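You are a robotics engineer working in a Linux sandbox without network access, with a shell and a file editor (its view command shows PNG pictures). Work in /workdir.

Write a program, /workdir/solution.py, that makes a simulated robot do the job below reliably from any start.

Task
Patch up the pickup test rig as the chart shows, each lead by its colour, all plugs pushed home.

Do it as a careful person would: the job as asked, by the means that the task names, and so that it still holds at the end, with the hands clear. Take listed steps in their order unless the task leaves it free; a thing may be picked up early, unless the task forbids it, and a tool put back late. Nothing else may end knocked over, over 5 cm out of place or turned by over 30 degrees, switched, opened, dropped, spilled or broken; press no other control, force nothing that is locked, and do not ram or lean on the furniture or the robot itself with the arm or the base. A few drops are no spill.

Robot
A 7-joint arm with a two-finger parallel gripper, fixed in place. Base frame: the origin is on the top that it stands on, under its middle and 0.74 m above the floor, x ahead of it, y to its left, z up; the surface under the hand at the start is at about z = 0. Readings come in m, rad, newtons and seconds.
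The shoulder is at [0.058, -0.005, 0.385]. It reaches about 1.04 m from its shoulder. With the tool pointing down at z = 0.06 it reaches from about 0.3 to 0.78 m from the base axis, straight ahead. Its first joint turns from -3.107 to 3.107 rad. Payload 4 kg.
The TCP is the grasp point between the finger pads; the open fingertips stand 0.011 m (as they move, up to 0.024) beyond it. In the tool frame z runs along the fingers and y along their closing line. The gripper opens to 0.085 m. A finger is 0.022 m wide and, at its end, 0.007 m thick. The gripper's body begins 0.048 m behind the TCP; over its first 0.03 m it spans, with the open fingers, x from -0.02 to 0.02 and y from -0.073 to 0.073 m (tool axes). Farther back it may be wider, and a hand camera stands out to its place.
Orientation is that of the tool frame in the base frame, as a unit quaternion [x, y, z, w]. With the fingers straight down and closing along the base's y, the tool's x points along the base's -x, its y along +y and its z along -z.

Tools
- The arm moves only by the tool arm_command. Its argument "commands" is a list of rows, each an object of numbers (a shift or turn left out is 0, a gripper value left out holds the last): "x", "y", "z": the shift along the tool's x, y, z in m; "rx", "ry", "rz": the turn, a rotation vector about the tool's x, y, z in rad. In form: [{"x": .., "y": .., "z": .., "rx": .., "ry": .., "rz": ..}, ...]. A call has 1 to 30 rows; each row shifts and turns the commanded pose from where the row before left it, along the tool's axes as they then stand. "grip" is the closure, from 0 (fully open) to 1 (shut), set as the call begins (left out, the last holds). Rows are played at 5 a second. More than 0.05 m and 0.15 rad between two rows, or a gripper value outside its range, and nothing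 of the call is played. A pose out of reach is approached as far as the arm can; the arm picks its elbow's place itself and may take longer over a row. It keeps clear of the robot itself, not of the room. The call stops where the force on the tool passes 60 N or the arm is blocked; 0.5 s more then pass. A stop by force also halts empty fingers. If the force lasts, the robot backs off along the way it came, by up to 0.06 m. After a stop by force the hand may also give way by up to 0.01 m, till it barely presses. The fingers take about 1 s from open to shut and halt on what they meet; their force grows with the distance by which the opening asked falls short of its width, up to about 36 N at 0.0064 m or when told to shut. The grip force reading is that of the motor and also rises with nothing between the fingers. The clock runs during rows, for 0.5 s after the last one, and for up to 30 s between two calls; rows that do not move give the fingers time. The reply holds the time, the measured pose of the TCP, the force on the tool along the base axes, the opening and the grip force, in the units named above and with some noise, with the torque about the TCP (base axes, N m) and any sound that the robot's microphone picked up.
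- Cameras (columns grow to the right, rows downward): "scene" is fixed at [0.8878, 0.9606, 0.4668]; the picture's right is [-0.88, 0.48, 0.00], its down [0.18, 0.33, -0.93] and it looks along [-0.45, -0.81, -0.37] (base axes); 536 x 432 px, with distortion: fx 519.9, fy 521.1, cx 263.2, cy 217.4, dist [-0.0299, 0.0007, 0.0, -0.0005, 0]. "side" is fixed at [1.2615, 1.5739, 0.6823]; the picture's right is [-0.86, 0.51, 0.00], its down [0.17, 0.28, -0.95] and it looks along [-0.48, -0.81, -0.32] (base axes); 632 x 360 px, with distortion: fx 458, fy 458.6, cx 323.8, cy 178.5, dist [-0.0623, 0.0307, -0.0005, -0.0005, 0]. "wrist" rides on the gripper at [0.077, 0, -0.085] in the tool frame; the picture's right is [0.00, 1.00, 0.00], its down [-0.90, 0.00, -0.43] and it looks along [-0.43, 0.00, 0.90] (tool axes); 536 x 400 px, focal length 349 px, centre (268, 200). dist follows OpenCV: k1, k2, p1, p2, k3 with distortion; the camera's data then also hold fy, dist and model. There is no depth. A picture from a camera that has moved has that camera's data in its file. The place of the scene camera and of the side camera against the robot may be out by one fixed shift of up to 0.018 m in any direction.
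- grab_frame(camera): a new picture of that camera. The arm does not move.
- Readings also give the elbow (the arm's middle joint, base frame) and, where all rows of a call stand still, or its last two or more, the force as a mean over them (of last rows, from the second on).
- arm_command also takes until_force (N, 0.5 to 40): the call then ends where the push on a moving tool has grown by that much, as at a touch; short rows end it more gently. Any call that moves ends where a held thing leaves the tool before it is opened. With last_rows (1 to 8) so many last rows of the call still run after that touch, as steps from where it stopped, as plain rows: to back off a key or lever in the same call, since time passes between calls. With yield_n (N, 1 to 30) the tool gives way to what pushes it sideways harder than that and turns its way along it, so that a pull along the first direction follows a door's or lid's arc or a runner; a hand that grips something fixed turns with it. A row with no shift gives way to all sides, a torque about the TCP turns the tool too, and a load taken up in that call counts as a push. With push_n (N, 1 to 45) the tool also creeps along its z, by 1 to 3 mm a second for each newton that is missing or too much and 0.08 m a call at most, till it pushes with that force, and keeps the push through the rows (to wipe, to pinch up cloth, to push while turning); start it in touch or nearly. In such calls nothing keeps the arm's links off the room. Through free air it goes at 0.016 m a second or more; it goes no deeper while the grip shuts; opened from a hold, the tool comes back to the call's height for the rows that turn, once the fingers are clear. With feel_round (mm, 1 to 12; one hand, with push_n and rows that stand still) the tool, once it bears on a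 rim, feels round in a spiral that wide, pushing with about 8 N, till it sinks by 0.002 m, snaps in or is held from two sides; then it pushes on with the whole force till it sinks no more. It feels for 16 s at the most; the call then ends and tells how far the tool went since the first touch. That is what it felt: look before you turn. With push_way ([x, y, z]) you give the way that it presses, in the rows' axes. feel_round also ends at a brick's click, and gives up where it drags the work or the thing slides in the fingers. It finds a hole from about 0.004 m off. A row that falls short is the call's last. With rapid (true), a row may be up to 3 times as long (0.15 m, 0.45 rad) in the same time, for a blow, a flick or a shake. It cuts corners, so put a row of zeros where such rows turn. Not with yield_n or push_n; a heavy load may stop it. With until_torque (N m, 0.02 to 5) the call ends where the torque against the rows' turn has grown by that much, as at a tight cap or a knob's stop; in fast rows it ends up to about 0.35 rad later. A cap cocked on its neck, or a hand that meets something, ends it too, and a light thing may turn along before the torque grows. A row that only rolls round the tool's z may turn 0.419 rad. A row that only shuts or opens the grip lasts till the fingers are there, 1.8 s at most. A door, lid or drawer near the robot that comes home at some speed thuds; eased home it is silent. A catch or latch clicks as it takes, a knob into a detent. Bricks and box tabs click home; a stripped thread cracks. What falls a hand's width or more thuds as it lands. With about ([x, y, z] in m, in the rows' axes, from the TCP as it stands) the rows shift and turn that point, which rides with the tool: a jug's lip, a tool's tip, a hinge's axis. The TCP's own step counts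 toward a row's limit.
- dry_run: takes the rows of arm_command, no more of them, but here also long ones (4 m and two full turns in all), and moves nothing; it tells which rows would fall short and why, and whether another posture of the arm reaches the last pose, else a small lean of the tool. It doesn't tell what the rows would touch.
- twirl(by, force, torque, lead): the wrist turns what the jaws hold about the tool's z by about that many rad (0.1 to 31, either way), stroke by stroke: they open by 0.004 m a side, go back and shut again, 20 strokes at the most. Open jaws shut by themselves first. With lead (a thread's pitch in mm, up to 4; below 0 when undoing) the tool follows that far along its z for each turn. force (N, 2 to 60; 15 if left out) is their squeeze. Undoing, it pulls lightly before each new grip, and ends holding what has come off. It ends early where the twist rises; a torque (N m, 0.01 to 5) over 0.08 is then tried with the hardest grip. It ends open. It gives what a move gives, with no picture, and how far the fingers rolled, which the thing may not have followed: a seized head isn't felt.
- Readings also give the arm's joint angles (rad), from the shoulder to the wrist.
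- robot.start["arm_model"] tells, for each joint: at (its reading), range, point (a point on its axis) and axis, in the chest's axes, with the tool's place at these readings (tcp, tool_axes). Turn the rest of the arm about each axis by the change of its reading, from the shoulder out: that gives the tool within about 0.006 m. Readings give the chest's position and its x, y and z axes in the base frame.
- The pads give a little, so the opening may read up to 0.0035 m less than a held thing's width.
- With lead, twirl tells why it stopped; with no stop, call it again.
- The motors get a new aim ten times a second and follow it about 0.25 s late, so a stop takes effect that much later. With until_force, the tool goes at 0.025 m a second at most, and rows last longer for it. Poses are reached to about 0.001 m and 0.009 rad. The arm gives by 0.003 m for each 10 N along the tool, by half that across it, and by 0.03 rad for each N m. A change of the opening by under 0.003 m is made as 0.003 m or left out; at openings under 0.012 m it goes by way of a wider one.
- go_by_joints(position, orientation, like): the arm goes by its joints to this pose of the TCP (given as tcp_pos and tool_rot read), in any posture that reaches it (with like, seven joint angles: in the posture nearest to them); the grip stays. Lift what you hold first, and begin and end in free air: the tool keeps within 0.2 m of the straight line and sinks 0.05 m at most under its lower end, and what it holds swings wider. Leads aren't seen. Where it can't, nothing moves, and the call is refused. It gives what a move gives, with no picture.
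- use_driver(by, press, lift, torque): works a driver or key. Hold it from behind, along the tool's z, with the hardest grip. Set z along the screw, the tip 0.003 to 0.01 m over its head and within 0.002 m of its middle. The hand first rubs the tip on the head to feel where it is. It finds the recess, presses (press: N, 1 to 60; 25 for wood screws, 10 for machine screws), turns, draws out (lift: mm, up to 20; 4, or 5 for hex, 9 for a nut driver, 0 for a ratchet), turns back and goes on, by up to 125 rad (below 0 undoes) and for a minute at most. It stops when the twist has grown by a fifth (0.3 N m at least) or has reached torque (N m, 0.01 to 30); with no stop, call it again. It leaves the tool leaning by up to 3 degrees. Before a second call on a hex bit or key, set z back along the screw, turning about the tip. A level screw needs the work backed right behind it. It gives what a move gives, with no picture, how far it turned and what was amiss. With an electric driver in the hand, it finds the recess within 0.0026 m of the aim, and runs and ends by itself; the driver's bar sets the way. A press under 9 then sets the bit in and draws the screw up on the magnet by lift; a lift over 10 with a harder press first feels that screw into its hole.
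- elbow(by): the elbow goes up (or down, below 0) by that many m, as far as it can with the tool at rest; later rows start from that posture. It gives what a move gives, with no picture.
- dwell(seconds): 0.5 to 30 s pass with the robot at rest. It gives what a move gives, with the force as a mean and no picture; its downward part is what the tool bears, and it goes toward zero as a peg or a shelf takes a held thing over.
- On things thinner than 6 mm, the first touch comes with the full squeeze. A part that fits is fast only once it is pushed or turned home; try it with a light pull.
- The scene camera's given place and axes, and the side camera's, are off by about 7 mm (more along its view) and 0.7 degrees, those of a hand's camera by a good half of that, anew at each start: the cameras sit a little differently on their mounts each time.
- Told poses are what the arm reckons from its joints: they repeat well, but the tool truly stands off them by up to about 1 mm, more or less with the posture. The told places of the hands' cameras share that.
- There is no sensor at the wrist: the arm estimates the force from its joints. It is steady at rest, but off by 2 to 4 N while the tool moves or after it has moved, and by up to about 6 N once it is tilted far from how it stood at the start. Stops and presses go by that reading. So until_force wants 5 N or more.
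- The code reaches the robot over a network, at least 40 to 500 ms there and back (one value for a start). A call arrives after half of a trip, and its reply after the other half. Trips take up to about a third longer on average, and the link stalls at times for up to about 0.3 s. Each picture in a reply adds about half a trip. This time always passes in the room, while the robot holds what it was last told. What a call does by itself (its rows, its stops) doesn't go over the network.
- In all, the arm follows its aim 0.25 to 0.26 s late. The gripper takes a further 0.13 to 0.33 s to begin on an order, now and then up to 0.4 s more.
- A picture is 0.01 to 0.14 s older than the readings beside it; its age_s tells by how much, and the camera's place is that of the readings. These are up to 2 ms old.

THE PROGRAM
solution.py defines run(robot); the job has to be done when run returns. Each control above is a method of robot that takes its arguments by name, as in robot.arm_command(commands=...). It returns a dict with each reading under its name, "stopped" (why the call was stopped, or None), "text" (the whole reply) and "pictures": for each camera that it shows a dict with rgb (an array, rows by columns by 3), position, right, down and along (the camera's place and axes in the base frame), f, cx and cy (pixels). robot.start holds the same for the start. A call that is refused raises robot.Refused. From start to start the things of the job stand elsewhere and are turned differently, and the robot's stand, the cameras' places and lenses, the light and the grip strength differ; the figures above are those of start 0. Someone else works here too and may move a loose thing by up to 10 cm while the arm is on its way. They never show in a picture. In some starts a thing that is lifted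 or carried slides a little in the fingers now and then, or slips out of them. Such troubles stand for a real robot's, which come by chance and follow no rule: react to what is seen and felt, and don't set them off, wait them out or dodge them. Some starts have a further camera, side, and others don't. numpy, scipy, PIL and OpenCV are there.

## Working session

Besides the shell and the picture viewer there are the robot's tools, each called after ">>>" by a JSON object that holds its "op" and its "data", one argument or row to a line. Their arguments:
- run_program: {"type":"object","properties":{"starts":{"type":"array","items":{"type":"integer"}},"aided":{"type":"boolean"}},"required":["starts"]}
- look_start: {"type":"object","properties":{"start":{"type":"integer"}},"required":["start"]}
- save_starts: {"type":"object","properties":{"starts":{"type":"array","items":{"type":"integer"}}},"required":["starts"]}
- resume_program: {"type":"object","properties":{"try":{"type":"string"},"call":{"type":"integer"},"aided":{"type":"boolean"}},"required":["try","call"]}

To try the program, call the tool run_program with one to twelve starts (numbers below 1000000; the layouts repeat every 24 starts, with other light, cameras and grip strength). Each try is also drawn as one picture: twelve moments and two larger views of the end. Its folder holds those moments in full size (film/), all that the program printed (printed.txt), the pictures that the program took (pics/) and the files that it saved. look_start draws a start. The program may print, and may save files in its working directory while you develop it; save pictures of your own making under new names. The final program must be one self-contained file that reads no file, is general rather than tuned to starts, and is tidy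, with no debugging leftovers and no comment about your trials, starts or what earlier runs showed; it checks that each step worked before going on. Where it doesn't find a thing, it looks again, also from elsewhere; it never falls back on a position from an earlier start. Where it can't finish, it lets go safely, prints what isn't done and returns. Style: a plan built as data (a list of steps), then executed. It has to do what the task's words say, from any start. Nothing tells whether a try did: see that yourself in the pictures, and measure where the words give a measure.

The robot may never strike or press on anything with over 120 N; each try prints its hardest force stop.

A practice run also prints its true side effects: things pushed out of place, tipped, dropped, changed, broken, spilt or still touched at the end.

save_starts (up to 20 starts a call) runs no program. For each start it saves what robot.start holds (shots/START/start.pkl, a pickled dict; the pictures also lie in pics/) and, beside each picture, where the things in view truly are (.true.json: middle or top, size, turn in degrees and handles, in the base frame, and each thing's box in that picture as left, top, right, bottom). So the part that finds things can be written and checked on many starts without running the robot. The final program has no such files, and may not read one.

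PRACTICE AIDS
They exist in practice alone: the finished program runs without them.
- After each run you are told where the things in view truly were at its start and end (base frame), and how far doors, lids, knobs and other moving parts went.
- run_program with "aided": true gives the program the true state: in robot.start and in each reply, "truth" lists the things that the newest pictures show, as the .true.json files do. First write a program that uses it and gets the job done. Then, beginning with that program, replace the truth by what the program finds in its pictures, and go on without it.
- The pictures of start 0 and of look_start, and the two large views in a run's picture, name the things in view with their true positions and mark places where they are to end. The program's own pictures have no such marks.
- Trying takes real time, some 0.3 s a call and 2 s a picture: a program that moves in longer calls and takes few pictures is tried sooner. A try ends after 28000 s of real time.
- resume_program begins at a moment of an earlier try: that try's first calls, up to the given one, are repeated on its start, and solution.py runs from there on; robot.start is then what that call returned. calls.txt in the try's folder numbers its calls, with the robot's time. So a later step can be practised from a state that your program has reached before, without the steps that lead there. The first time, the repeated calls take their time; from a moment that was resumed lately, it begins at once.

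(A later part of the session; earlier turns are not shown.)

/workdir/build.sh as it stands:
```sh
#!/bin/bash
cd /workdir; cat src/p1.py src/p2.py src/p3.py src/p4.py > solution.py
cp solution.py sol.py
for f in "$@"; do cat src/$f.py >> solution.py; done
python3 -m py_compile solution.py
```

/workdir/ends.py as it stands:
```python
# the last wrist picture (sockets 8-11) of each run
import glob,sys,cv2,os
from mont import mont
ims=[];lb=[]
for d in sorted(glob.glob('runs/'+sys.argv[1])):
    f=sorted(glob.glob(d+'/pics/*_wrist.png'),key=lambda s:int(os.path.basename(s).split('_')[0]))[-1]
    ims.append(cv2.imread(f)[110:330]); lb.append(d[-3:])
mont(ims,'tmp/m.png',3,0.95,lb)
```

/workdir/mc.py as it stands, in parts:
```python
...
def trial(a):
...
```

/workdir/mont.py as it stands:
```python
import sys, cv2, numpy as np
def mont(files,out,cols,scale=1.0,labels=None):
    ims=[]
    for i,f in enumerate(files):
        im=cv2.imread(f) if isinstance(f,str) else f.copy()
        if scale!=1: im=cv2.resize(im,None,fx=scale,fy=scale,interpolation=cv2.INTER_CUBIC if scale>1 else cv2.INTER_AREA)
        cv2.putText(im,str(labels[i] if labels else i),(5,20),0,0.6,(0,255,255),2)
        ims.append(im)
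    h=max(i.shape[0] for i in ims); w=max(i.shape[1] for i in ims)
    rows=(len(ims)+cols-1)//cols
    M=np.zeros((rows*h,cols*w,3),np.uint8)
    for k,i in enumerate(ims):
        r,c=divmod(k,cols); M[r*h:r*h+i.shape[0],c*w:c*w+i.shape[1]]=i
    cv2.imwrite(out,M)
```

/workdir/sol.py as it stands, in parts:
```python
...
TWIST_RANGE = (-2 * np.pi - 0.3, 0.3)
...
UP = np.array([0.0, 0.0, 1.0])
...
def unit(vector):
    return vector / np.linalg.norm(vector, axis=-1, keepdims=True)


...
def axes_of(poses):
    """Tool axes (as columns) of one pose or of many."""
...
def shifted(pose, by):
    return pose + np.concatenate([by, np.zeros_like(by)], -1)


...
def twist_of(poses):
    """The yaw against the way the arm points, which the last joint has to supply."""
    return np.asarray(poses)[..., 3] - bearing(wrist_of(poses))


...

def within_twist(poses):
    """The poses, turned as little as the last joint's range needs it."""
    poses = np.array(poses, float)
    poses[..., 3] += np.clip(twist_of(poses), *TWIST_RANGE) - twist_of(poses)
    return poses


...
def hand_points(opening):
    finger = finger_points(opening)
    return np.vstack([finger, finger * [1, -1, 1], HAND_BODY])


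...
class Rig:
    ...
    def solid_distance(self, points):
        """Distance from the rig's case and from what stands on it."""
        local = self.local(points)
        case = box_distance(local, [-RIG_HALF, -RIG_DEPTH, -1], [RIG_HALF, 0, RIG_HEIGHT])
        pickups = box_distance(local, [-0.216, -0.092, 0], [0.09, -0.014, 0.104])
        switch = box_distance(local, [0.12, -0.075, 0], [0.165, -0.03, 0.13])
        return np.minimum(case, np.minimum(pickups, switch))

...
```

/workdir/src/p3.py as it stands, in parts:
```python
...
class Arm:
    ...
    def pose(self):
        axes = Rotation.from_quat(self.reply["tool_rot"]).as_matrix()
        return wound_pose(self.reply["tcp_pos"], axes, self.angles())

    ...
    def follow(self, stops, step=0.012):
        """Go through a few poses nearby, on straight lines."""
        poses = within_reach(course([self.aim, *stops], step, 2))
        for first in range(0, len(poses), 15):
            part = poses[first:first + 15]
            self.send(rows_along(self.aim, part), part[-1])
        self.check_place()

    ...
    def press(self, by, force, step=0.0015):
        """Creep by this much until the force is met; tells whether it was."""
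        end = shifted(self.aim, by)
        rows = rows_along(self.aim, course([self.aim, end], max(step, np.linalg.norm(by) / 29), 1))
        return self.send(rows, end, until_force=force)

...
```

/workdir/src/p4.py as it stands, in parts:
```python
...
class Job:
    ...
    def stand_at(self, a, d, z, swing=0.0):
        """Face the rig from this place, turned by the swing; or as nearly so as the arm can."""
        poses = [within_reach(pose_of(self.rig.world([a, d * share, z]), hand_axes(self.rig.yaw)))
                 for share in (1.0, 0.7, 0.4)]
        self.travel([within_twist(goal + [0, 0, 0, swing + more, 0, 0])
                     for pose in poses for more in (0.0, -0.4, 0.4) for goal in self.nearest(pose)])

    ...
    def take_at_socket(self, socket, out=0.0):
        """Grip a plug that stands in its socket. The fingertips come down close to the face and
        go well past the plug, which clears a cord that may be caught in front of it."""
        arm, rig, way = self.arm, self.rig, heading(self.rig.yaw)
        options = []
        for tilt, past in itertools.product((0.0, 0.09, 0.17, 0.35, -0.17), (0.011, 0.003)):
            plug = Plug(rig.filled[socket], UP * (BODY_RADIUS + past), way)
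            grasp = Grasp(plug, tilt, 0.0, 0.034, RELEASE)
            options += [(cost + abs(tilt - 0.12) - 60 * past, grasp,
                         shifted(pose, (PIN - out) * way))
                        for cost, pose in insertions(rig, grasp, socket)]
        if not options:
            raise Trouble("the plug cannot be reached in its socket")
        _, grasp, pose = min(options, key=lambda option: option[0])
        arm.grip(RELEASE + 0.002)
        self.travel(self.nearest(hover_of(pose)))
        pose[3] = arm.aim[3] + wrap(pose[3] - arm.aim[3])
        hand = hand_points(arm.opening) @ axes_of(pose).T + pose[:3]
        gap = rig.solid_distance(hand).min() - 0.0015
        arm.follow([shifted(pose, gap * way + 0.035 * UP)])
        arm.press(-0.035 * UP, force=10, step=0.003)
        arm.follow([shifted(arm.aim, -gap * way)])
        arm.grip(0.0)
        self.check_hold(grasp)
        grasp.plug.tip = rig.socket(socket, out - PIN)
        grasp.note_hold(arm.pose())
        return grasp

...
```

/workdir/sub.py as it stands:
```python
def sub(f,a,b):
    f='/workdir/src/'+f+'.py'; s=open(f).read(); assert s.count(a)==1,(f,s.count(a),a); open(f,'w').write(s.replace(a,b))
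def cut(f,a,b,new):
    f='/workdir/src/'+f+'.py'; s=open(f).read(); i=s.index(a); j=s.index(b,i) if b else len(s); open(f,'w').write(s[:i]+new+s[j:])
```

View /workdir/tmp/m.png

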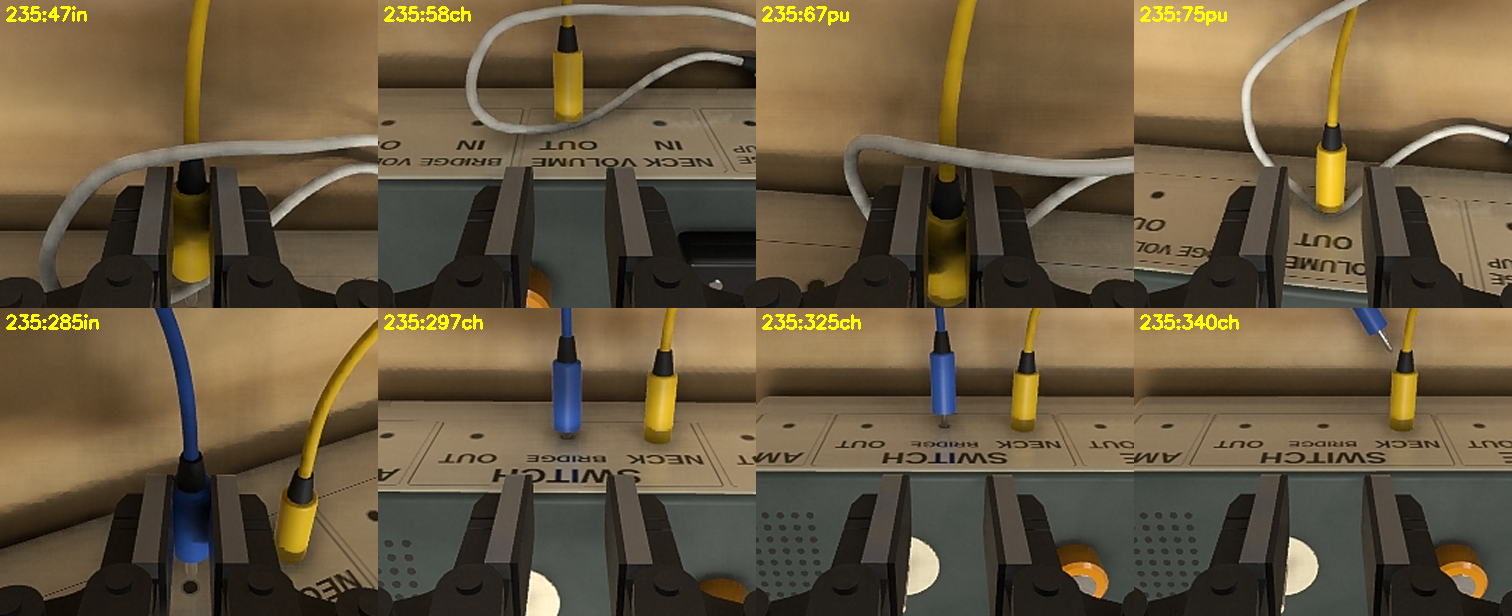

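```bash
cd /workdir && cat > mc4.py <<'EOF'
from mc import *
import mc
def tr(a):
    old=mc.fresh; box=[]
    def fr(l): j=old(l); box.append(j); return j
    mc.fresh=fr; r=mc.trial(a); mc.fresh=old
    Q=np.array(box[0].robot.calls).reshape(-1,7)
    return r[2],len(Q),int(((np.abs(Q[:,6])>3.02)).sum()),int((np.abs(Q[:,2])>1.0).sum())
if __name__=='__main__':
    L=[0,1,2,3,4,5,7,10,13,18,20,23]
    with mp.Pool(2) as p: res=p.map(tr,[(l,s) for s in range(30) for l in L],1)
    print(collections.Counter(r[0] for r in res),np.sum([r[1:] for r in res],0))
EOF
python3 mc4.py; cat > e11.py <<'EOF'
from sub import *
sub('p4','''        hand = hand_points(arm.opening) @ axes_of(pose).T + pose[:3]
        gap = rig.solid_distance(hand).min() - 0.0015
        arm.follow([shifted(pose, gap * way + 0.035 * UP)])
        arm.press(-0.035 * UP, force=10, step=0.003)
''','''        hand = hand_points(arm.opening) @ axes_of(pose).T + pose[:3]
        gap = rig.solid_distance(hand).min() - 0.0015
        down = 0.035 * unit(np.cross(way, np.cross(axes_of(pose)[:, 2], way)))
        arm.follow([shifted(pose, gap * way - down)])
        arm.press(down, force=10, step=0.003)
''')
sub('p1','''def within_twist(poses):
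    """The poses, turned as little as the last joint's range needs it."""
    poses = np.array(poses, float)
    poses[..., 3] += np.clip(twist_of(poses), *TWIST_RANGE) - twist_of(poses)
''','''def within_twist(poses, spare=0.6):
    """The poses, turned as little as leaves the last joint this much of its range to spare."""
    poses, (low, high) = np.array(poses, float), TWIST_RANGE
    poses[..., 3] += np.clip(twist_of(poses), low + spare, high - spare) - twist_of(poses)
''')
sub('p4','''within_twist(goal + [0, 0, 0, swing + more, 0, 0])''','''within_twist(goal + [0, 0, 0, swing + more, 0, 0], spare=0)''')
EOF
python3 e11.py && ./build.sh dev && python3 mc4.py; grep -n "no place to lay" -B22 runs/027_start221/log.txt | cut -c1-170 | head -26
```

```text
Counter({'ok': 359, 'nograsp': 1}) [2982   14  121]
Counter({'ok': 359, 'nograsp': 1}) [2964    0   78]
374-    #234 picture ['push_home', 'plug_in']
375-  = seat_in (_, 9) 0.0008
376-> plug_in (purple, 1)
377- > close_in (purple)
378-    #235 t=496 n=1 adz=[0.126, 0.0183, 0.1202] F=[0.7, 0.5, -2.9] w=0.0255 q=[-0.5, 0.6, -0.0, 2.4, 0.1, 0.2, 1.2]  
379-    #236 t=497 n=0 adz=[0.1265, 0.0181, 0.1896] F=[-0.9, -1.0, -1.6] w=0.0255 q=[-0.5, 0.3, -0.0, 2.3, -0.0, 0.4, 1.3]  
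380-    #237 t=502 n=0 adz=[0.1661, 0.1174, 0.19] F=[0.1, -1.2, -1.5] w=0.0255 q=[-0.2, 0.4, -0.1, 2.3, 0.1, 0.5, 2.5]  
381-    #238 t=504 n=0 adz=[0.167, 0.117, 0.0839] F=[-0.4, -1.8, -2.4] w=0.0255 q=[-0.1, 0.7, -0.0, 2.4, 0.1, 0.1, 2.4]  
382-    #239 picture ['close_in', 'plug_in']
383- = close_in  G(purple at [0.1603, 0.1174, 0.0055] yaw 1.60 tilt 0.00 lean [ 0. -0.] op 0.026 hold 0.84 cost -0.03 tip [-0.034   0.      0.0185])
384- > take (G(purple at [0.1603, 0.1174, 0.0055] yaw 1.60 tilt 0.00 lean [ 0. -0.] op 0.026 hold 0.84 cost -0.03 tip [-0.034   0.      0.0185]))
385-    #240 t=506 n=5 adz=[0.1668, 0.1173, 0.038] F=[-1.2, -0.7, 0.2] w=0.0255 q=[-0.1, 0.9, 0.0, 2.4, 0.1, -0.1, 2.4]  
386-    #241 t=510 n=13 adz=[0.1661, 0.1177, 0.0241] F=[-0.2, -0.1, -0.9] w=0.0255 q=[-0.1, 0.9, 0.0, 2.4, 0.1, -0.1, 2.4] stopped in row 13: the force on the tool change
387-  = touch_down ([0.3462, -0.0328, 0.024, -0.7534, 0.0, -0.0]) 0.0001
388-    #242 t=512 n=1 adz=[0.1662, 0.1177, 0.0245] F=[-0.7, 0.6, -0.9] w=0.0109 q=[-0.1, 0.9, 0.0, 2.4, 0.1, -0.1, 2.4]  
389-    #243 t=513 n=6 adz=[0.1675, 0.1173, 0.0839] F=[-0.9, -0.4, -1.1] w=0.0109 q=[-0.1, 0.7, -0.0, 2.4, 0.2, 0.1, 2.3]  
390-    #244 picture ['take', 'plug_in']
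391-  = correct d=[ 0.6 -0.4 -4.4] tip=[-32.8  -0.4  14.2] tilt -0.002 -> -0.124
392- > hang ()
393-    #245 t=518 n=0 adz=[0.1605, 0.1396, 0.4005] F=[-0.8, -0.6, -1.6] w=0.0109 q=[-0.1, 0.0, -0.1, 1.9, 0.0, 1.3, 2.4]  
394- > lay_towards_socket ()
395-  = lay (_) None
396: ! lay_towards_socket there is no place to lay the lead
397:! plug_in there is no place to lay the lead
```

```bash
cd /workdir && cp -r src src_v9 && awk 'length>100' sol.py | head
```

```text
(no output)
```

>>> {"op": "run_program", "data": {
  "starts": [245,269,259,241,242,246,249,250,251,255,257,260]
}}

```text
start 245: the program ran to its end; ended at 1270 s after 547 calls; force stops 0; side effects: none; picture: runs/028_start245/film.png
truly, at the start (base frame, m): white patch lead middle [0.74, -0.312, 0.003]; white plug middle [0.741, -0.215, 0.006], turned 39.0 degrees; white plug middle [0.702, -0.223, 0.006], turned 175.0 degrees; red patch lead middle [0.252, 0.186, 0.003]; red plug middle [0.312, 0.11, 0.006], turned 118.0 degrees; red plug middle [0.276, 0.093, 0.006], turned 42.0 degrees; yellow patch lead middle [0.657, -0.256, 0.002]; yellow plug middle [0.582, -0.191, 0.006], turned 82.0 degrees; yellow plug middle [0.571, -0.229, 0.006], turned -168.0 degrees; blue patch lead middle [0.292, 0.058, 0.004]; blue plug middle [0.39, 0.071, 0.006], turned 85.0 degrees; blue plug middle [0.384, 0.032, 0.006], turned -133.0 degrees; green patch lead middle [0.581, -0.61, 0.003]; green plug middle [0.527, -0.529, 0.006], turned 69.0 degrees; green plug middle [0.499, -0.558, 0.006], turned 99.0 degrees; purple patch lead middle [0.27, 0.013, 0.003]
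truly, at the end (base frame, m): white patch lead middle [0.559, -0.273, 0.029]; white plug middle [0.529, -0.366, 0.042], turned -44.0 degrees; white plug middle [0.478, -0.315, 0.042], turned 134.0 degrees; red patch lead middle [0.53, -0.239, 0.03]; red plug middle [0.504, -0.341, 0.042], turned 127.0 degrees; red plug middle [0.427, -0.264, 0.042], turned 138.0 degrees; yellow patch lead middle [0.434, -0.168, 0.03]; yellow plug middle [0.453, -0.289, 0.042], turned -51.0 degrees; yellow plug middle [0.326, -0.162, 0.042], turned -147.0 degrees; blue patch lead middle [0.394, -0.128, 0.019]; blue plug middle [0.3, -0.137, 0.042], turned -44.0 degrees; blue plug middle [0.402, -0.239, 0.042], turned 130.0 degrees; green patch lead middle [0.39, -0.108, 0.028]; green plug middle [0.275, -0.112, 0.042], turned -46.0 degrees; green plug middle [0.376, -0.213, 0.042], turned 135.0 degrees; purple patch lead middle [0.362, -0.078, 0.05]
plug_in green 2 - the hand did not get to where it was sent
plug_in green 2 - the plug is not in the fingers as it should be
plug_in purple 2 - the plug has turned too far in the fingers
All leads are plugged in.

start 269: the program ran to its end; ended at 749 s after 364 calls; force stops 0; side effects: none; picture: runs/028_start269/film.png
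truly, at the start (base frame, m): white patch lead middle [0.74, -0.312, 0.003]; white plug middle [0.741, -0.216, 0.006], turned 39.0 degrees; white plug middle [0.702, -0.223, 0.006], turned 175.0 degrees; red patch lead middle [0.253, 0.186, 0.003]; red plug middle [0.312, 0.11, 0.006], turned 118.0 degrees; red plug middle [0.276, 0.093, 0.006], turned 42.0 degrees; yellow patch lead middle [0.657, -0.256, 0.002]; yellow plug middle [0.581, -0.191, 0.006], turned 82.0 degrees; yellow plug middle [0.571, -0.229, 0.006], turned -168.0 degrees; blue patch lead middle [0.292, 0.058, 0.004]; blue plug middle [0.39, 0.071, 0.006], turned 85.0 degrees; blue plug middle [0.384, 0.031, 0.006], turned -133.0 degrees; green patch lead middle [0.58, -0.61, 0.003]; green plug middle [0.527, -0.53, 0.006], turned 69.0 degrees; green plug middle [0.499, -0.558, 0.006], turned 99.0 degrees; purple patch lead middle [0.27, 0.013, 0.003]
truly, at the end (base frame, m): white patch lead middle [0.569, -0.279, 0.02]; white plug middle [0.478, -0.315, 0.042], turned -43.0 degrees; white plug middle [0.529, -0.366, 0.042], turned -42.0 degrees; red patch lead middle [0.529, -0.24, 0.023]; red plug middle [0.503, -0.341, 0.042], turned 48.0 degrees; red plug middle [0.427, -0.264, 0.042], turned 135.0 degrees; yellow patch lead middle [0.444, -0.187, 0.02]; yellow plug middle [0.453, -0.29, 0.042], turned 40.0 degrees; yellow plug middle [0.325, -0.163, 0.042], turned 138.0 degrees; blue patch lead middle [0.41, -0.127, 0.021]; blue plug middle [0.402, -0.239, 0.042], turned 135.0 degrees; blue plug middle [0.3, -0.137, 0.042], turned 134.0 degrees; green patch lead middle [0.389, -0.108, 0.024]; green plug middle [0.376, -0.214, 0.042], turned -58.0 degrees; green plug middle [0.274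, -0.112, 0.042], turned 139.0 degrees; purple patch lead middle [0.361, -0.078, 0.022]
All leads are plugged in.

start 259: the program ran to its end; ended at 1194 s after 492 calls; force stops 0; side effects: none; picture: runs/028_start259/film.png
truly, at the start (base frame, m): white patch lead middle [0.253, 0.259, 0.009]; white plug middle [0.267, 0.166, 0.005], turned -164.0 degrees; white plug middle [0.306, 0.176, 0.006], turned -164.0 degrees; red patch lead middle [0.332, -0.203, 0.002]; red plug middle [0.278, -0.127, 0.006], turned -12.0 degrees; red plug middle [0.312, -0.106, 0.006], turned -143.0 degrees; yellow patch lead middle [0.302, 0.344, 0.003]; yellow plug middle [0.231, 0.277, 0.006], turned 156.0 degrees; yellow plug middle [0.264, 0.255, 0.006], turned 168.0 degrees; blue patch lead middle [0.185, -0.224, 0.003]; blue plug middle [0.175, -0.127, 0.006], turned -168.0 degrees; blue plug middle [0.215, -0.132, 0.006], turned -17.0 degrees; green patch lead middle [0.446, 0.447, 0.003]; green plug middle [0.412, 0.357, 0.006], turned -166.0 degrees; green plug middle [0.451, 0.35, 0.006], turned -136.0 degrees; patch chart middle [0.594, -0.032, 0.183], turned -90.0 degrees
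truly, at the end (base frame, m): white patch lead middle [0.245, 0.193, 0.024]; white plug middle [0.335, 0.161, 0.042], turned -87.0 degrees; white plug middle [0.335, 0.233, 0.042], turned 87.0 degrees; red patch lead middle [0.247, 0.152, 0.024]; red plug middle [0.335, 0.197, 0.042], turned -91.0 degrees; red plug middle [0.335, 0.089, 0.042], turned -89.0 degrees; yellow patch lead middle [0.264, 0.033, 0.027]; yellow plug middle [0.335, 0.125, 0.042], turned -89.0 degrees; yellow plug middle [0.335, -0.055, 0.042], turned 80.0 degrees; blue patch lead middle [0.27, -0.019, 0.03]; blue plug middle [0.335, 0.053, 0.042], turned 93.0 degrees; blue plug middle [0.335, -0.091, 0.042], turned -91.0 degrees; green patch lead middle [0.248, -0.055, 0.027]; green plug middle [0.335, -0.127, 0.042], turned 89.0 degrees; green plug middle [0.335, 0.017, 0.042], turned 85.0 degrees; purple patch lead middle [0.271, -0.088, 0.033]
All leads are plugged in.

start 241: the program ran to its end; ended at 915 s after 404 calls; force stops 0; side effects: none; picture: runs/028_start241/film.png
truly, at the start (base frame, m): white patch lead middle [0.091, 0.681, 0.005]; white plug middle [0.06, 0.59, 0.006], turned 5.0 degrees; white plug middle [0.111, 0.596, 0.006], turned 25.0 degrees; red patch lead middle [0.091, 0.177, 0.003]; red plug middle [0.086, 0.273, 0.006], turned -84.0 degrees; red plug middle [0.126, 0.267, 0.006], turned -170.0 degrees; yellow patch lead middle [0.159, 0.621, 0.003]; yellow plug middle [0.147, 0.524, 0.006], turned -168.0 degrees; yellow plug middle [0.187, 0.528, 0.006], turned -21.0 degrees; blue patch lead middle [0.194, 0.087, 0.003]; blue plug middle [0.18, 0.183, 0.006], turned -165.0 degrees; blue plug middle [0.22, 0.181, 0.006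], turned -14.0 degrees; green patch lead middle [0.253, 0.653, 0.003]; green plug middle [0.277, 0.56, 0.006], turned -131.0 degrees; green plug middle [0.313, 0.577, 0.006], turned -101.0 degrees; purple patch lead middle [0.281, -0.004, 0.003]
truly, at the end (base frame, m): white patch lead middle [0.245, 0.55, 0.024]; white plug middle [0.335, 0.583, 0.042], turned 91.0 degrees; white plug middle [0.335, 0.511, 0.042], turned -90.0 degrees; red patch lead middle [0.247, 0.498, 0.021]; red plug middle [0.335, 0.547, 0.042], turned -91.0 degrees; red plug middle [0.335, 0.439, 0.042], turned -95.0 degrees; yellow patch lead middle [0.267, 0.384, 0.019]; yellow plug middle [0.335, 0.475, 0.042], turned -77.0 degrees; yellow plug middle [0.335, 0.295, 0.042], turned -83.0 degrees; blue patch lead middle [0.262, 0.337, 0.018]; blue plug middle [0.335, 0.259, 0.042], turned 96.0 degrees; blue plug middle [0.335, 0.403, 0.042], turned 93.0 degrees; green patch lead middle [0.264, 0.284, 0.018]; green plug middle [0.335, 0.367, 0.042], turned 86.0 degrees; green plug middle [0.335, 0.223, 0.042], turned -86.0 degrees; purple patch lead middle [0.276, 0.266, 0.026]
plug_in purple 1 - the plug has turned too far in the fingers
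All leads are plugged in.

start 242: the program ran to its end; ended at 885 s after 406 calls; force stops 0; side effects: none; picture: runs/028_start242/film.png
truly, at the start (base frame, m): white patch lead middle [0.69, -0.095, 0.003]; white plug middle [0.594, -0.105, 0.006], turned 131.0 degrees; white plug middle [0.606, -0.143, 0.006], turned 161.0 degrees; red patch lead middle [0.178, -0.072, 0.003]; red plug middle [0.271, -0.096, 0.006], turned 169.0 degrees; red plug middle [0.254, -0.132, 0.006], turned 82.0 degrees; yellow patch lead middle [0.736, -0.269, 0.003]; yellow plug middle [0.651, -0.22, 0.006], turned 143.0 degrees; yellow plug middle [0.639, -0.259, 0.006], turned 111.0 degrees; blue patch lead middle [0.111, -0.248, 0.003]; blue plug middle [0.176, -0.176, 0.006], turned 146.0 degrees; blue plug middle [0.2, -0.208, 0.006], turned -70.0 degrees; green patch lead middle [0.859, -0.316, 0.003]; green plug middle [0.765, -0.292, 0.006], turned 77.0 degrees; green plug middle [0.764, -0.334, 0.006], turned -139.0 degrees; purple patch lead middle [0.032, -0.29, 0.003]
truly, at the end (base frame, m): white patch lead middle [0.604, -0.198, 0.02]; white plug middle [0.633, -0.285, 0.042], turned -20.0 degrees; white plug middle [0.561, -0.285, 0.042], turned -173.0 degrees; red patch lead middle [0.549, -0.2, 0.022]; red plug middle [0.489, -0.285, 0.042], turned 3.0 degrees; red plug middle [0.597, -0.285, 0.042], turned 174.0 degrees; yellow patch lead middle [0.437, -0.219, 0.018]; yellow plug middle [0.525, -0.285, 0.042], turned -62.0 degrees; yellow plug middle [0.345, -0.285, 0.042], turned -179.0 degrees; blue patch lead middle [0.385, -0.214, 0.018]; blue plug middle [0.309, -0.285, 0.042], turned 5.0 degrees; blue plug middle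 [0.453, -0.285, 0.042], turned 175.0 degrees; green patch lead middle [0.356, -0.207, 0.024]; green plug middle [0.417, -0.285, 0.042], turned -176.0 degrees; green plug middle [0.273, -0.285, 0.042], turned 3.0 degrees; purple patch lead middle [0.308, -0.22, 0.027]
All leads are plugged in.

start 246: the program ran to its end; ended at 964 s after 447 calls; force stops 0; side effects: none; picture: runs/028_start246/film.png
truly, at the start (base frame, m): white patch lead middle [0.112, 0.735, 0.003]; white plug middle [0.111, 0.639, 0.006], turned -146.0 degrees; white plug middle [0.15, 0.646, 0.006], turned -116.0 degrees; red patch lead middle [0.213, 0.146, 0.003]; red plug middle [0.148, 0.218, 0.006], turned -76.0 degrees; red plug middle [0.183, 0.238, 0.006], turned -130.0 degrees; yellow patch lead middle [0.204, 0.614, 0.003]; yellow plug middle [0.137, 0.544, 0.006], turned -161.0 degrees; yellow plug middle [0.171, 0.522, 0.006], turned 178.0 degrees; blue patch lead middle [0.225, 0.075, 0.005]; blue plug middle [0.239, 0.171, 0.007], turned 46.0 degrees; blue plug middle [0.281, 0.154, 0.006], turned -25.0 degrees; green patch lead middle [0.305, 0.782, 0.003]; green plug middle [0.296, 0.685, 0.006], turned -151.0 degrees; green plug middle [0.336, 0.689, 0.006], turned -120.0 degrees; purple patch lead middle [0.387, -0.018, 0.003]
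truly, at the end (base frame, m): white patch lead middle [0.245, 0.554, 0.023]; white plug middle [0.335, 0.583, 0.042], turned 54.0 degrees; white plug middle [0.335, 0.511, 0.042], turned -86.0 degrees; red patch lead middle [0.257, 0.477, 0.025]; red plug middle [0.335, 0.439, 0.042], turned 99.0 degrees; red plug middle [0.335, 0.547, 0.042], turned 93.0 degrees; yellow patch lead middle [0.269, 0.389, 0.018]; yellow plug middle [0.335, 0.475, 0.042], turned -87.0 degrees; yellow plug middle [0.335, 0.295, 0.042], turned -83.0 degrees; blue patch lead middle [0.266, 0.337, 0.016]; blue plug middle [0.335, 0.259, 0.042], turned 140.0 degrees; blue plug middle [0.335, 0.403, 0.042], turned 92.0 degrees; green patch lead middle [0.277, 0.303, 0.021]; green plug middle [0.335, 0.367, 0.042], turned -77.0 degrees; green plug middle [0.335, 0.223, 0.042], turned -85.0 degrees; purple patch lead middle [0.265, 0.263, 0.027]
plug_in blue 1 - the plug is not in the fingers as it should be
All leads are plugged in.

start 249: the program ran to its end; ended at 866 s after 369 calls; force stops 0; side effects: none; picture: runs/028_start249/film.png
truly, at the start (base frame, m): white patch lead middle [0.637, 0.334, 0.003]; white plug middle [0.546, 0.301, 0.006], turned 145.0 degrees; white plug middle [0.567, 0.267, 0.006], turned 175.0 degrees; red patch lead middle [0.242, 0.087, 0.003]; red plug middle [0.32, 0.143, 0.006], turned -141.0 degrees; red plug middle [0.337, 0.107, 0.006], turned 133.0 degrees; yellow patch lead middle [0.603, 0.467, 0.003]; yellow plug middle [0.529, 0.404, 0.006], turned -167.0 degrees; yellow plug middle [0.56, 0.38, 0.006], turned 171.0 degrees; blue patch lead middle [0.321, -0.056, 0.003]; blue plug middle [0.343, 0.039,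 0.006], turned 175.0 degrees; blue plug middle [0.379, 0.022, 0.006], turned -37.0 degrees; green patch lead middle [0.809, 0.392, 0.003]; green plug middle [0.747, 0.318, 0.006], turned 175.0 degrees; green plug middle [0.782, 0.299, 0.006], turned -155.0 degrees; purple patch lead middle [0.228, -0.193, 0.003]
truly, at the end (base frame, m): white patch lead middle [0.563, 0.286, 0.02]; white plug middle [0.649, 0.246, 0.042], turned -134.0 degrees; white plug middle [0.598, 0.195, 0.042], turned -136.0 degrees; red patch lead middle [0.524, 0.246, 0.023]; red plug middle [0.547, 0.144, 0.042], turned 47.0 degrees; red plug middle [0.624, 0.221, 0.042], turned 63.0 degrees; yellow patch lead middle [0.456, 0.15, 0.026]; yellow plug middle [0.573, 0.17, 0.042], turned -130.0 degrees; yellow plug middle [0.445, 0.042, 0.042], turned -132.0 degrees; blue patch lead middle [0.412, 0.128, 0.019]; blue plug middle [0.522, 0.119, 0.042], turned 48.0 degrees; blue plug middle [0.42, 0.017, 0.042], turned 46.0 degrees; green patch lead middle [0.384, 0.084, 0.027]; green plug middle [0.496, 0.093, 0.042], turned -136.0 degrees; green plug middle [0.394, -0.009, 0.042], turned -129.0 degrees; purple patch lead middle [0.361, 0.078, 0.021]
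All leads are plugged in.

start 250: the program ran to its end; ended at 858 s after 382 calls; force stops 0; side effects: none; picture: runs/028_start250/film.png
truly, at the start (base frame, m): white patch lead middle [0.771, 0.282, 0.003]; white plug middle [0.674, 0.289, 0.006], turned 121.0 degrees; white plug middle [0.679, 0.25, 0.006], turned 151.0 degrees; red patch lead middle [0.142, 0.342, 0.003]; red plug middle [0.237, 0.363, 0.006], turned -165.0 degrees; red plug middle [0.237, 0.323, 0.006], turned 109.0 degrees; yellow patch lead middle [0.652, 0.137, 0.003]; yellow plug middle [0.561, 0.17, 0.006], turned 133.0 degrees; yellow plug middle [0.555, 0.131, 0.006], turned 112.0 degrees; blue patch lead middle [0.235, 0.24, 0.01]; blue plug middle [0.317, 0.269, 0.006], turned -152.0 degrees; blue plug middle [0.298, 0.234, 0.006], turned -124.0 degrees; green patch lead middle [0.829, 0.014, 0.003]; green plug middle [0.754, 0.075, 0.006], turned 86.0 degrees; green plug middle [0.736, 0.039, 0.006], turned 116.0 degrees; purple patch lead middle [0.126, 0.177, 0.003]
truly, at the end (base frame, m): white patch lead middle [0.603, 0.204, 0.021]; white plug middle [0.633, 0.115, 0.042], turned -3.0 degrees; white plug middle [0.561, 0.115, 0.042], turned -177.0 degrees; red patch lead middle [0.546, 0.204, 0.024]; red plug middle [0.597, 0.115, 0.042], turned -174.0 degrees; red plug middle [0.489, 0.115, 0.042], turned 177.0 degrees; yellow patch lead middle [0.435, 0.185, 0.017]; yellow plug middle [0.525, 0.115, 0.042], turned 178.0 degrees; yellow plug middle [0.345, 0.115, 0.042], turned -166.0 degrees; blue patch lead middle [0.367, 0.135, 0.025]; blue plug middle [0.309, 0.115, 0.042], turned -22.0 degrees; blue plug middle [0.453, 0.115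, 0.042], turned 128.0 degrees; green patch lead middle [0.333, 0.192, 0.024]; green plug middle [0.417, 0.115, 0.042], turned 112.0 degrees; green plug middle [0.273, 0.115, 0.042], turned -177.0 degrees; purple patch lead middle [0.31, 0.199, 0.021]
All leads are plugged in.

start 251: the program ran to its end; ended at 949 s after 372 calls; force stops 0; side effects: none; picture: runs/028_start251/film.png
truly, at the start (base frame, m): white patch lead middle [0.62, 0.472, 0.003]; white plug middle [0.526, 0.451, 0.006], turned 137.0 degrees; white plug middle [0.542, 0.415, 0.006], turned 168.0 degrees; red patch lead middle [0.305, -0.018, 0.003]; red plug middle [0.352, 0.067, 0.006], turned 151.0 degrees; red plug middle [0.382, 0.041, 0.006], turned 170.0 degrees; yellow patch lead middle [0.624, 0.36, 0.003]; yellow plug middle [0.56, 0.287, 0.006], turned -159.0 degrees; yellow plug middle [0.595, 0.267, 0.006], turned 180.0 degrees; blue patch lead middle [0.198, -0.029, 0.003]; blue plug middle [0.28, 0.024, 0.006], turned 127.0 degrees; blue plug middle [0.294, -0.015, 0.006], turned -38.0 degrees; green patch lead middle [0.885, 0.242, 0.003]; green plug middle [0.789, 0.243, 0.006], turned 124.0 degrees; green plug middle [0.796, 0.204, 0.006], turned 155.0 degrees; purple patch lead middle [0.298, -0.248, 0.003]
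truly, at the end (base frame, m): white patch lead middle [0.562, 0.286, 0.02]; white plug middle [0.598, 0.195, 0.042], turned 42.0 degrees; white plug middle [0.649, 0.246, 0.042], turned 38.0 degrees; red patch lead middle [0.524, 0.247, 0.022]; red plug middle [0.624, 0.221, 0.042], turned -138.0 degrees; red plug middle [0.547, 0.144, 0.042], turned -142.0 degrees; yellow patch lead middle [0.461, 0.154, 0.018]; yellow plug middle [0.573, 0.17, 0.042], turned -122.0 degrees; yellow plug middle [0.445, 0.042, 0.042], turned -124.0 degrees; blue patch lead middle [0.411, 0.128, 0.021]; blue plug middle [0.42, 0.017, 0.042], turned 37.0 degrees; blue plug middle [0.522, 0.119, 0.042], turned 39.0 degrees; green patch lead middle [0.388, 0.092, 0.03]; green plug middle [0.496, 0.093, 0.042], turned 43.0 degrees; green plug middle [0.394, -0.009, 0.042], turned -133.0 degrees; purple patch lead middle [0.365, 0.081, 0.028]
All leads are plugged in.

start 255: the program ran to its end; ended at 757 s after 344 calls; force stops 0; side effects: none; picture: runs/028_start255/film.png
truly, at the start (base frame, m): white patch lead middle [0.822, 0.291, 0.003]; white plug middle [0.725, 0.284, 0.006], turned 131.0 degrees; white plug middle [0.736, 0.245, 0.006], turned -85.0 degrees; red patch lead middle [0.228, 0.183, 0.003]; red plug middle [0.306, 0.24, 0.006], turned 174.0 degrees; red plug middle [0.322, 0.204, 0.006], turned 146.0 degrees; yellow patch lead middle [0.691, 0.211, 0.002]; yellow plug middle [0.592, 0.202, 0.006], turned 124.0 degrees; yellow plug middle [0.611, 0.167, 0.006], turned 165.0 degrees; blue patch lead middle [0.158, 0.351, 0.003]; blue plug middle [0.254, 0.342, 0.006], turned 91.0 degrees; blue plug middle [0.243, 0.304, 0.006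], turned -118.0 degrees; green patch lead middle [0.835, 0.099, 0.003]; green plug middle [0.738, 0.095, 0.006], turned 128.0 degrees; green plug middle [0.748, 0.056, 0.006], turned 158.0 degrees; purple patch lead middle [0.135, 0.156, 0.003]
truly, at the end (base frame, m): white patch lead middle [0.6, 0.205, 0.021]; white plug middle [0.561, 0.115, 0.042], turned 0.0 degrees; white plug middle [0.633, 0.115, 0.042], turned 2.0 degrees; red patch lead middle [0.545, 0.204, 0.023]; red plug middle [0.597, 0.115, 0.042], turned -174.0 degrees; red plug middle [0.489, 0.115, 0.042], turned 178.0 degrees; yellow patch lead middle [0.446, 0.183, 0.021]; yellow plug middle [0.525, 0.115, 0.042], turned 5.0 degrees; yellow plug middle [0.345, 0.115, 0.042], turned -42.0 degrees; blue patch lead middle [0.372, 0.193, 0.022]; blue plug middle [0.309, 0.115, 0.042], turned -1.0 degrees; blue plug middle [0.453, 0.115, 0.042], turned 180.0 degrees; green patch lead middle [0.346, 0.2, 0.021]; green plug middle [0.273, 0.115, 0.042], turned -4.0 degrees; green plug middle [0.417, 0.115, 0.042], turned -172.0 degrees; purple patch lead middle [0.31, 0.2, 0.023]
All leads are plugged in.

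start 257: the program ran to its end; ended at 845 s after 378 calls; force stops 0; side effects: none; picture: runs/028_start257/film.png
truly, at the start (base frame, m): white patch lead middle [0.679, 0.462, 0.003]; white plug middle [0.583, 0.458, 0.006], turned 127.0 degrees; white plug middle [0.592, 0.419, 0.006], turned 151.0 degrees; red patch lead middle [0.185, 0.1, 0.003]; red plug middle [0.235, 0.182, 0.006], turned -119.0 degrees; red plug middle [0.264, 0.155, 0.006], turned 155.0 degrees; yellow patch lead middle [0.71, 0.404, 0.003]; yellow plug middle [0.621, 0.364, 0.006], turned 176.0 degrees; yellow plug middle [0.645, 0.332, 0.006], turned 159.0 degrees; blue patch lead middle [0.209, -0.066, 0.003]; blue plug middle [0.262, 0.015, 0.006], turned 153.0 degrees; blue plug middle [0.29, -0.013, 0.006], turned -56.0 degrees; green patch lead middle [0.809, 0.385, 0.003]; green plug middle [0.73, 0.33, 0.006], turned 160.0 degrees; green plug middle [0.759, 0.303, 0.006], turned -170.0 degrees; purple patch lead middle [0.237, -0.161, 0.003]
truly, at the end (base frame, m): white patch lead middle [0.562, 0.286, 0.02]; white plug middle [0.598, 0.195, 0.042], turned 42.0 degrees; white plug middle [0.649, 0.246, 0.042], turned -128.0 degrees; red patch lead middle [0.519, 0.241, 0.025]; red plug middle [0.547, 0.144, 0.042], turned 53.0 degrees; red plug middle [0.624, 0.221, 0.042], turned -147.0 degrees; yellow patch lead middle [0.464, 0.153, 0.016]; yellow plug middle [0.573, 0.17, 0.042], turned -128.0 degrees; yellow plug middle [0.445, 0.042, 0.042], turned -132.0 degrees; blue patch lead middle [0.438, 0.112, 0.021]; blue plug middle [0.42, 0.017, 0.042], turned 46.0 degrees; blue plug middle [0.522, 0.119, 0.042], turned 45.0 degrees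; green patch lead middle [0.397, 0.089, 0.026]; green plug middle [0.496, 0.093, 0.042], turned 44.0 degrees; green plug middle [0.394, -0.009, 0.042], turned -133.0 degrees; purple patch lead middle [0.362, 0.063, 0.019]
plug_in blue 1 - the plug has turned too far in the fingers
All leads are plugged in.

start 260: the program ran to its end; ended at 873 s after 355 calls; force stops 0; side effects: none; picture: runs/028_start260/film.png
truly, at the start (base frame, m): white patch lead middle [0.615, 0.328, 0.003]; white plug middle [0.524, 0.295, 0.006], turned 146.0 degrees; white plug middle [0.544, 0.261, 0.006], turned 162.0 degrees; red patch lead middle [0.336, -0.105, 0.003]; red plug middle [0.358, -0.011, 0.006], turned -130.0 degrees; red plug middle [0.394, -0.028, 0.006], turned 174.0 degrees; yellow patch lead middle [0.633, 0.256, 0.003]; yellow plug middle [0.571, 0.181, 0.006], turned -160.0 degrees; yellow plug middle [0.607, 0.163, 0.006], turned -169.0 degrees; blue patch lead middle [0.224, -0.163, 0.003]; blue plug middle [0.259, -0.072, 0.006], turned 168.0 degrees; blue plug middle [0.293, -0.094, 0.006], turned -46.0 degrees; green patch lead middle [0.773, 0.308, 0.003]; green plug middle [0.705, 0.239, 0.006], turned 171.0 degrees; green plug middle [0.739, 0.217, 0.006], turned -159.0 degrees; purple patch lead middle [0.219, -0.263, 0.003]
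truly, at the end (base frame, m): white patch lead middle [0.562, 0.215, 0.02]; white plug middle [0.598, 0.124, 0.042], turned 39.0 degrees; white plug middle [0.649, 0.175, 0.042], turned -128.0 degrees; red patch lead middle [0.524, 0.176, 0.022]; red plug middle [0.624, 0.15, 0.042], turned -136.0 degrees; red plug middle [0.547, 0.074, 0.042], turned -142.0 degrees; yellow patch lead middle [0.463, 0.083, 0.017]; yellow plug middle [0.573, 0.099, 0.042], turned -130.0 degrees; yellow plug middle [0.445, -0.028, 0.042], turned -123.0 degrees; blue patch lead middle [0.414, 0.049, 0.019]; blue plug middle [0.42, -0.054, 0.042], turned 48.0 degrees; blue plug middle [0.522, 0.048, 0.042], turned -149.0 degrees; green patch lead middle [0.387, 0.014, 0.028]; green plug middle [0.496, 0.023, 0.042], turned -132.0 degrees; green plug middle [0.394, -0.079, 0.042], turned -133.0 degrees; purple patch lead middle [0.363, -0.015, 0.024]
All leads are plugged in.
```

```bash
cd /workdir; python3 ends.py '028*'; grep -n "did not get to" -B16 runs/028_start245/log.txt | cut -c1-190 | head -18;  grep -n "^ *! take\|^ *! check_hold\|^ *! insert\|^ *! swing" -B7 runs/028_start245/log.txt | cut -c1-170 | head -40
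```

```text
559-    #352 t=858 n=0 adz=[0.1533, 0.1147, 0.19] F=[-1.5, -1.9, -1.3] w=0.0257 q=[-0.1, 0.4, 0.0, 2.3, 0.0, 0.5, 0.5]  
560-    #353 t=860 n=0 adz=[0.1538, 0.1147, 0.0834] F=[-1.7, 1.4, 2.0] w=0.0257 q=[-0.1, 0.7, 0.0, 2.4, 0.0, 0.1, 0.5]  
561-    #354 picture ['close_in', 'plug_in']
562- = close_in  G(green at [0.1567, 0.1092, 0.0055] yaw -0.49 tilt 0.00 lean [ 0. -0.] op 0.026 hold 0.84 cost 0.25 tip [-0.034   0.      0.0185])
563- > take (G(green at [0.1567, 0.1092, 0.0055] yaw -0.49 tilt 0.00 lean [ 0. -0.] op 0.026 hold 0.84 cost 0.25 tip [-0.034   0.      0.0185]))
564-    #355 t=863 n=5 adz=[0.1532, 0.1149, 0.0381] F=[-1.3, -0.6, 0.5] w=0.0257 q=[-0.1, 0.9, 0.0, 2.4, -0.0, -0.1, 0.5]  
565-    #356 t=867 n=13 adz=[0.1533, 0.1145, 0.0238] F=[-3.2, -1.0, 2.2] w=0.0257 q=[-0.1, 0.9, 0.0, 2.4, -0.0, -0.1, 0.5] stopped in row 13: the force on the tool changed by as much as was 
566-  = touch_down ([0.3522, -0.0431, 0.024, -2.8449, 0.0, -0.0]) -0.0002
567-    #357 t=868 n=1 adz=[0.1535, 0.1146, 0.0242] F=[-4.0, -0.8, 1.3] w=0.0109 q=[-0.2, 0.9, -0.0, 2.4, -0.0, -0.1, 0.5]  
568-    #358 t=871 n=7 adz=[0.1532, 0.1148, 0.084] F=[-1.7, -0.8, -1.9] w=0.0109 q=[-0.2, 0.7, -0.0, 2.4, -0.0, 0.1, 0.5]  
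569-    #359 picture ['take', 'plug_in']
570-  = correct d=[ 0.4 -1.7  0.2] tip=[-33.4  -1.7  18.6] tilt 0.003 -> 0.006
571- > swing_to_socket (10)
572-    #360 t=873 n=0 adz=[0.1537, 0.115, 0.1004] F=[-1.2, -1.0, -3.7] w=0.0109 q=[-0.2, 0.6, -0.0, 2.4, -0.0, 0.1, 0.5]  
573-    #361 t=876 n=0 adz=[0.1599, 0.0565, 0.1698] F=[-3.6, 3.6, -31.1] w=0.0109 q=[-0.4, 0.4, -0.0, 2.3, -0.1, 0.5, 1.2]  
574-    #362 t=879 n=0 adz=[0.1538, 0.1149, 0.0996] F=[-1.9, -1.4, -0.4] w=0.0109 q=[-0.1, 0.6, 0.0, 2.4, -0.0, 0.1, 0.5]  
575: ! swing_to_socket the hand did not get to where it was sent
576:! plug_in the hand did not get to where it was sent
568-    #358 t=871 n=7 adz=[0.1532, 0.1148, 0.084] F=[-1.7, -0.8, -1.9] w=0.0109 q=[-0.2, 0.7, -0.0, 2.4, -0.0, 0.1, 0.5]  
569-    #359 picture ['take', 'plug_in']
570-  = correct d=[ 0.4 -1.7  0.2] tip=[-33.4  -1.7  18.6] tilt 0.003 -> 0.006
571- > swing_to_socket (10)
572-    #360 t=873 n=0 adz=[0.1537, 0.115, 0.1004] F=[-1.2, -1.0, -3.7] w=0.0109 q=[-0.2, 0.6, -0.0, 2.4, -0.0, 0.1, 0.5]  
573-    #361 t=876 n=0 adz=[0.1599, 0.0565, 0.1698] F=[-3.6, 3.6, -31.1] w=0.0109 q=[-0.4, 0.4, -0.0, 2.3, -0.1, 0.5, 1.2]  
574-    #362 t=879 n=0 adz=[0.1538, 0.1149, 0.0996] F=[-1.9, -1.4, -0.4] w=0.0109 q=[-0.1, 0.6, 0.0, 2.4, -0.0, 0.1, 0.5]  
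575: ! swing_to_socket the hand did not get to where it was sent
--
599- = close_in  G(green at [0.1675, 0.1516, 0.0055] yaw -0.95 tilt 0.09 lean [0.01 0.09] op 0.026 hold 0.87 cost 2.08 tip [-0.0309  0.      0.0223])
600- > take (G(green at [0.1675, 0.1516, 0.0055] yaw -0.95 tilt 0.09 lean [0.01 0.09] op 0.026 hold 0.87 cost 2.08 tip [-0.0309  0.      0.0223]))
601-    #376 t=919 n=5 adz=[0.1619, 0.1549, 0.0383] F=[-2.1, -1.6, 0.5] w=0.0251 q=[-0.0, 0.9, -0.0, 2.2, -0.1, 0.2, -0.0]  
602-    #377 t=921 n=13 adz=[0.1625, 0.1555, 0.0309] F=[-1.6, -1.6, 1.3] w=0.0257 q=[-0.0, 0.9, -0.0, 2.2, -0.1, 0.1, -0.0] stopped in row 9: the force on the tool change
603-    #378 t=923 n=7 adz=[0.1626, 0.1556, 0.0309] F=[-1.6, -1.8, 0.4] w=0.0257 q=[-0.0, 0.9, -0.0, 2.2, -0.1, 0.1, -0.0] stopped in row 4: the force on the tool changed
604-  = touch_down ([0.3733, -0.008, 0.0249, -3.2979, 0.014, 0.0889]) 0.0061
605-    #379 t=925 n=1 adz=[0.1617, 0.1563, 0.0348] F=[-2.4, -1.4, 7.1] w=0.0000 q=[-0.0, 0.9, -0.0, 2.2, -0.1, 0.2, -0.0]  
606: ! take the plug is not in the fingers as it should be
--
751-    #468 t=1111 n=0 adz=[0.0521, 0.0603, 0.0994] F=[-2.5, 0.7, -1.5] w=0.0105 q=[-0.4, 0.7, 0.1, 2.1, 0.0, 0.3, 1.1]  
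752-  = lay (_) 0
753- = lay_towards_socket  (7, [0.3665, -0.1724, 0.0501, -2.3512, -0.0403, 0.0398])
754- > insert (7, [0.3665, -0.1724, 0.0501, -2.3512, -0.0403, 0.0398])
755-    #469 t=1113 n=6 adz=[0.052, 0.0386, 0.0497] F=[-1.0, -0.8, 2.4] w=0.0105 q=[-0.4, 0.8, 0.1, 2.2, 0.1, 0.2, 1.2]  
756-    #470 picture ['insert', 'plug_in']
757-  = correct d=[ 0.7  0.1 -2.6] tip=[-31.8  -1.5   7.3] tilt 0.057 -> -0.021
758: ! insert the plug has turned too far in the fingers
```

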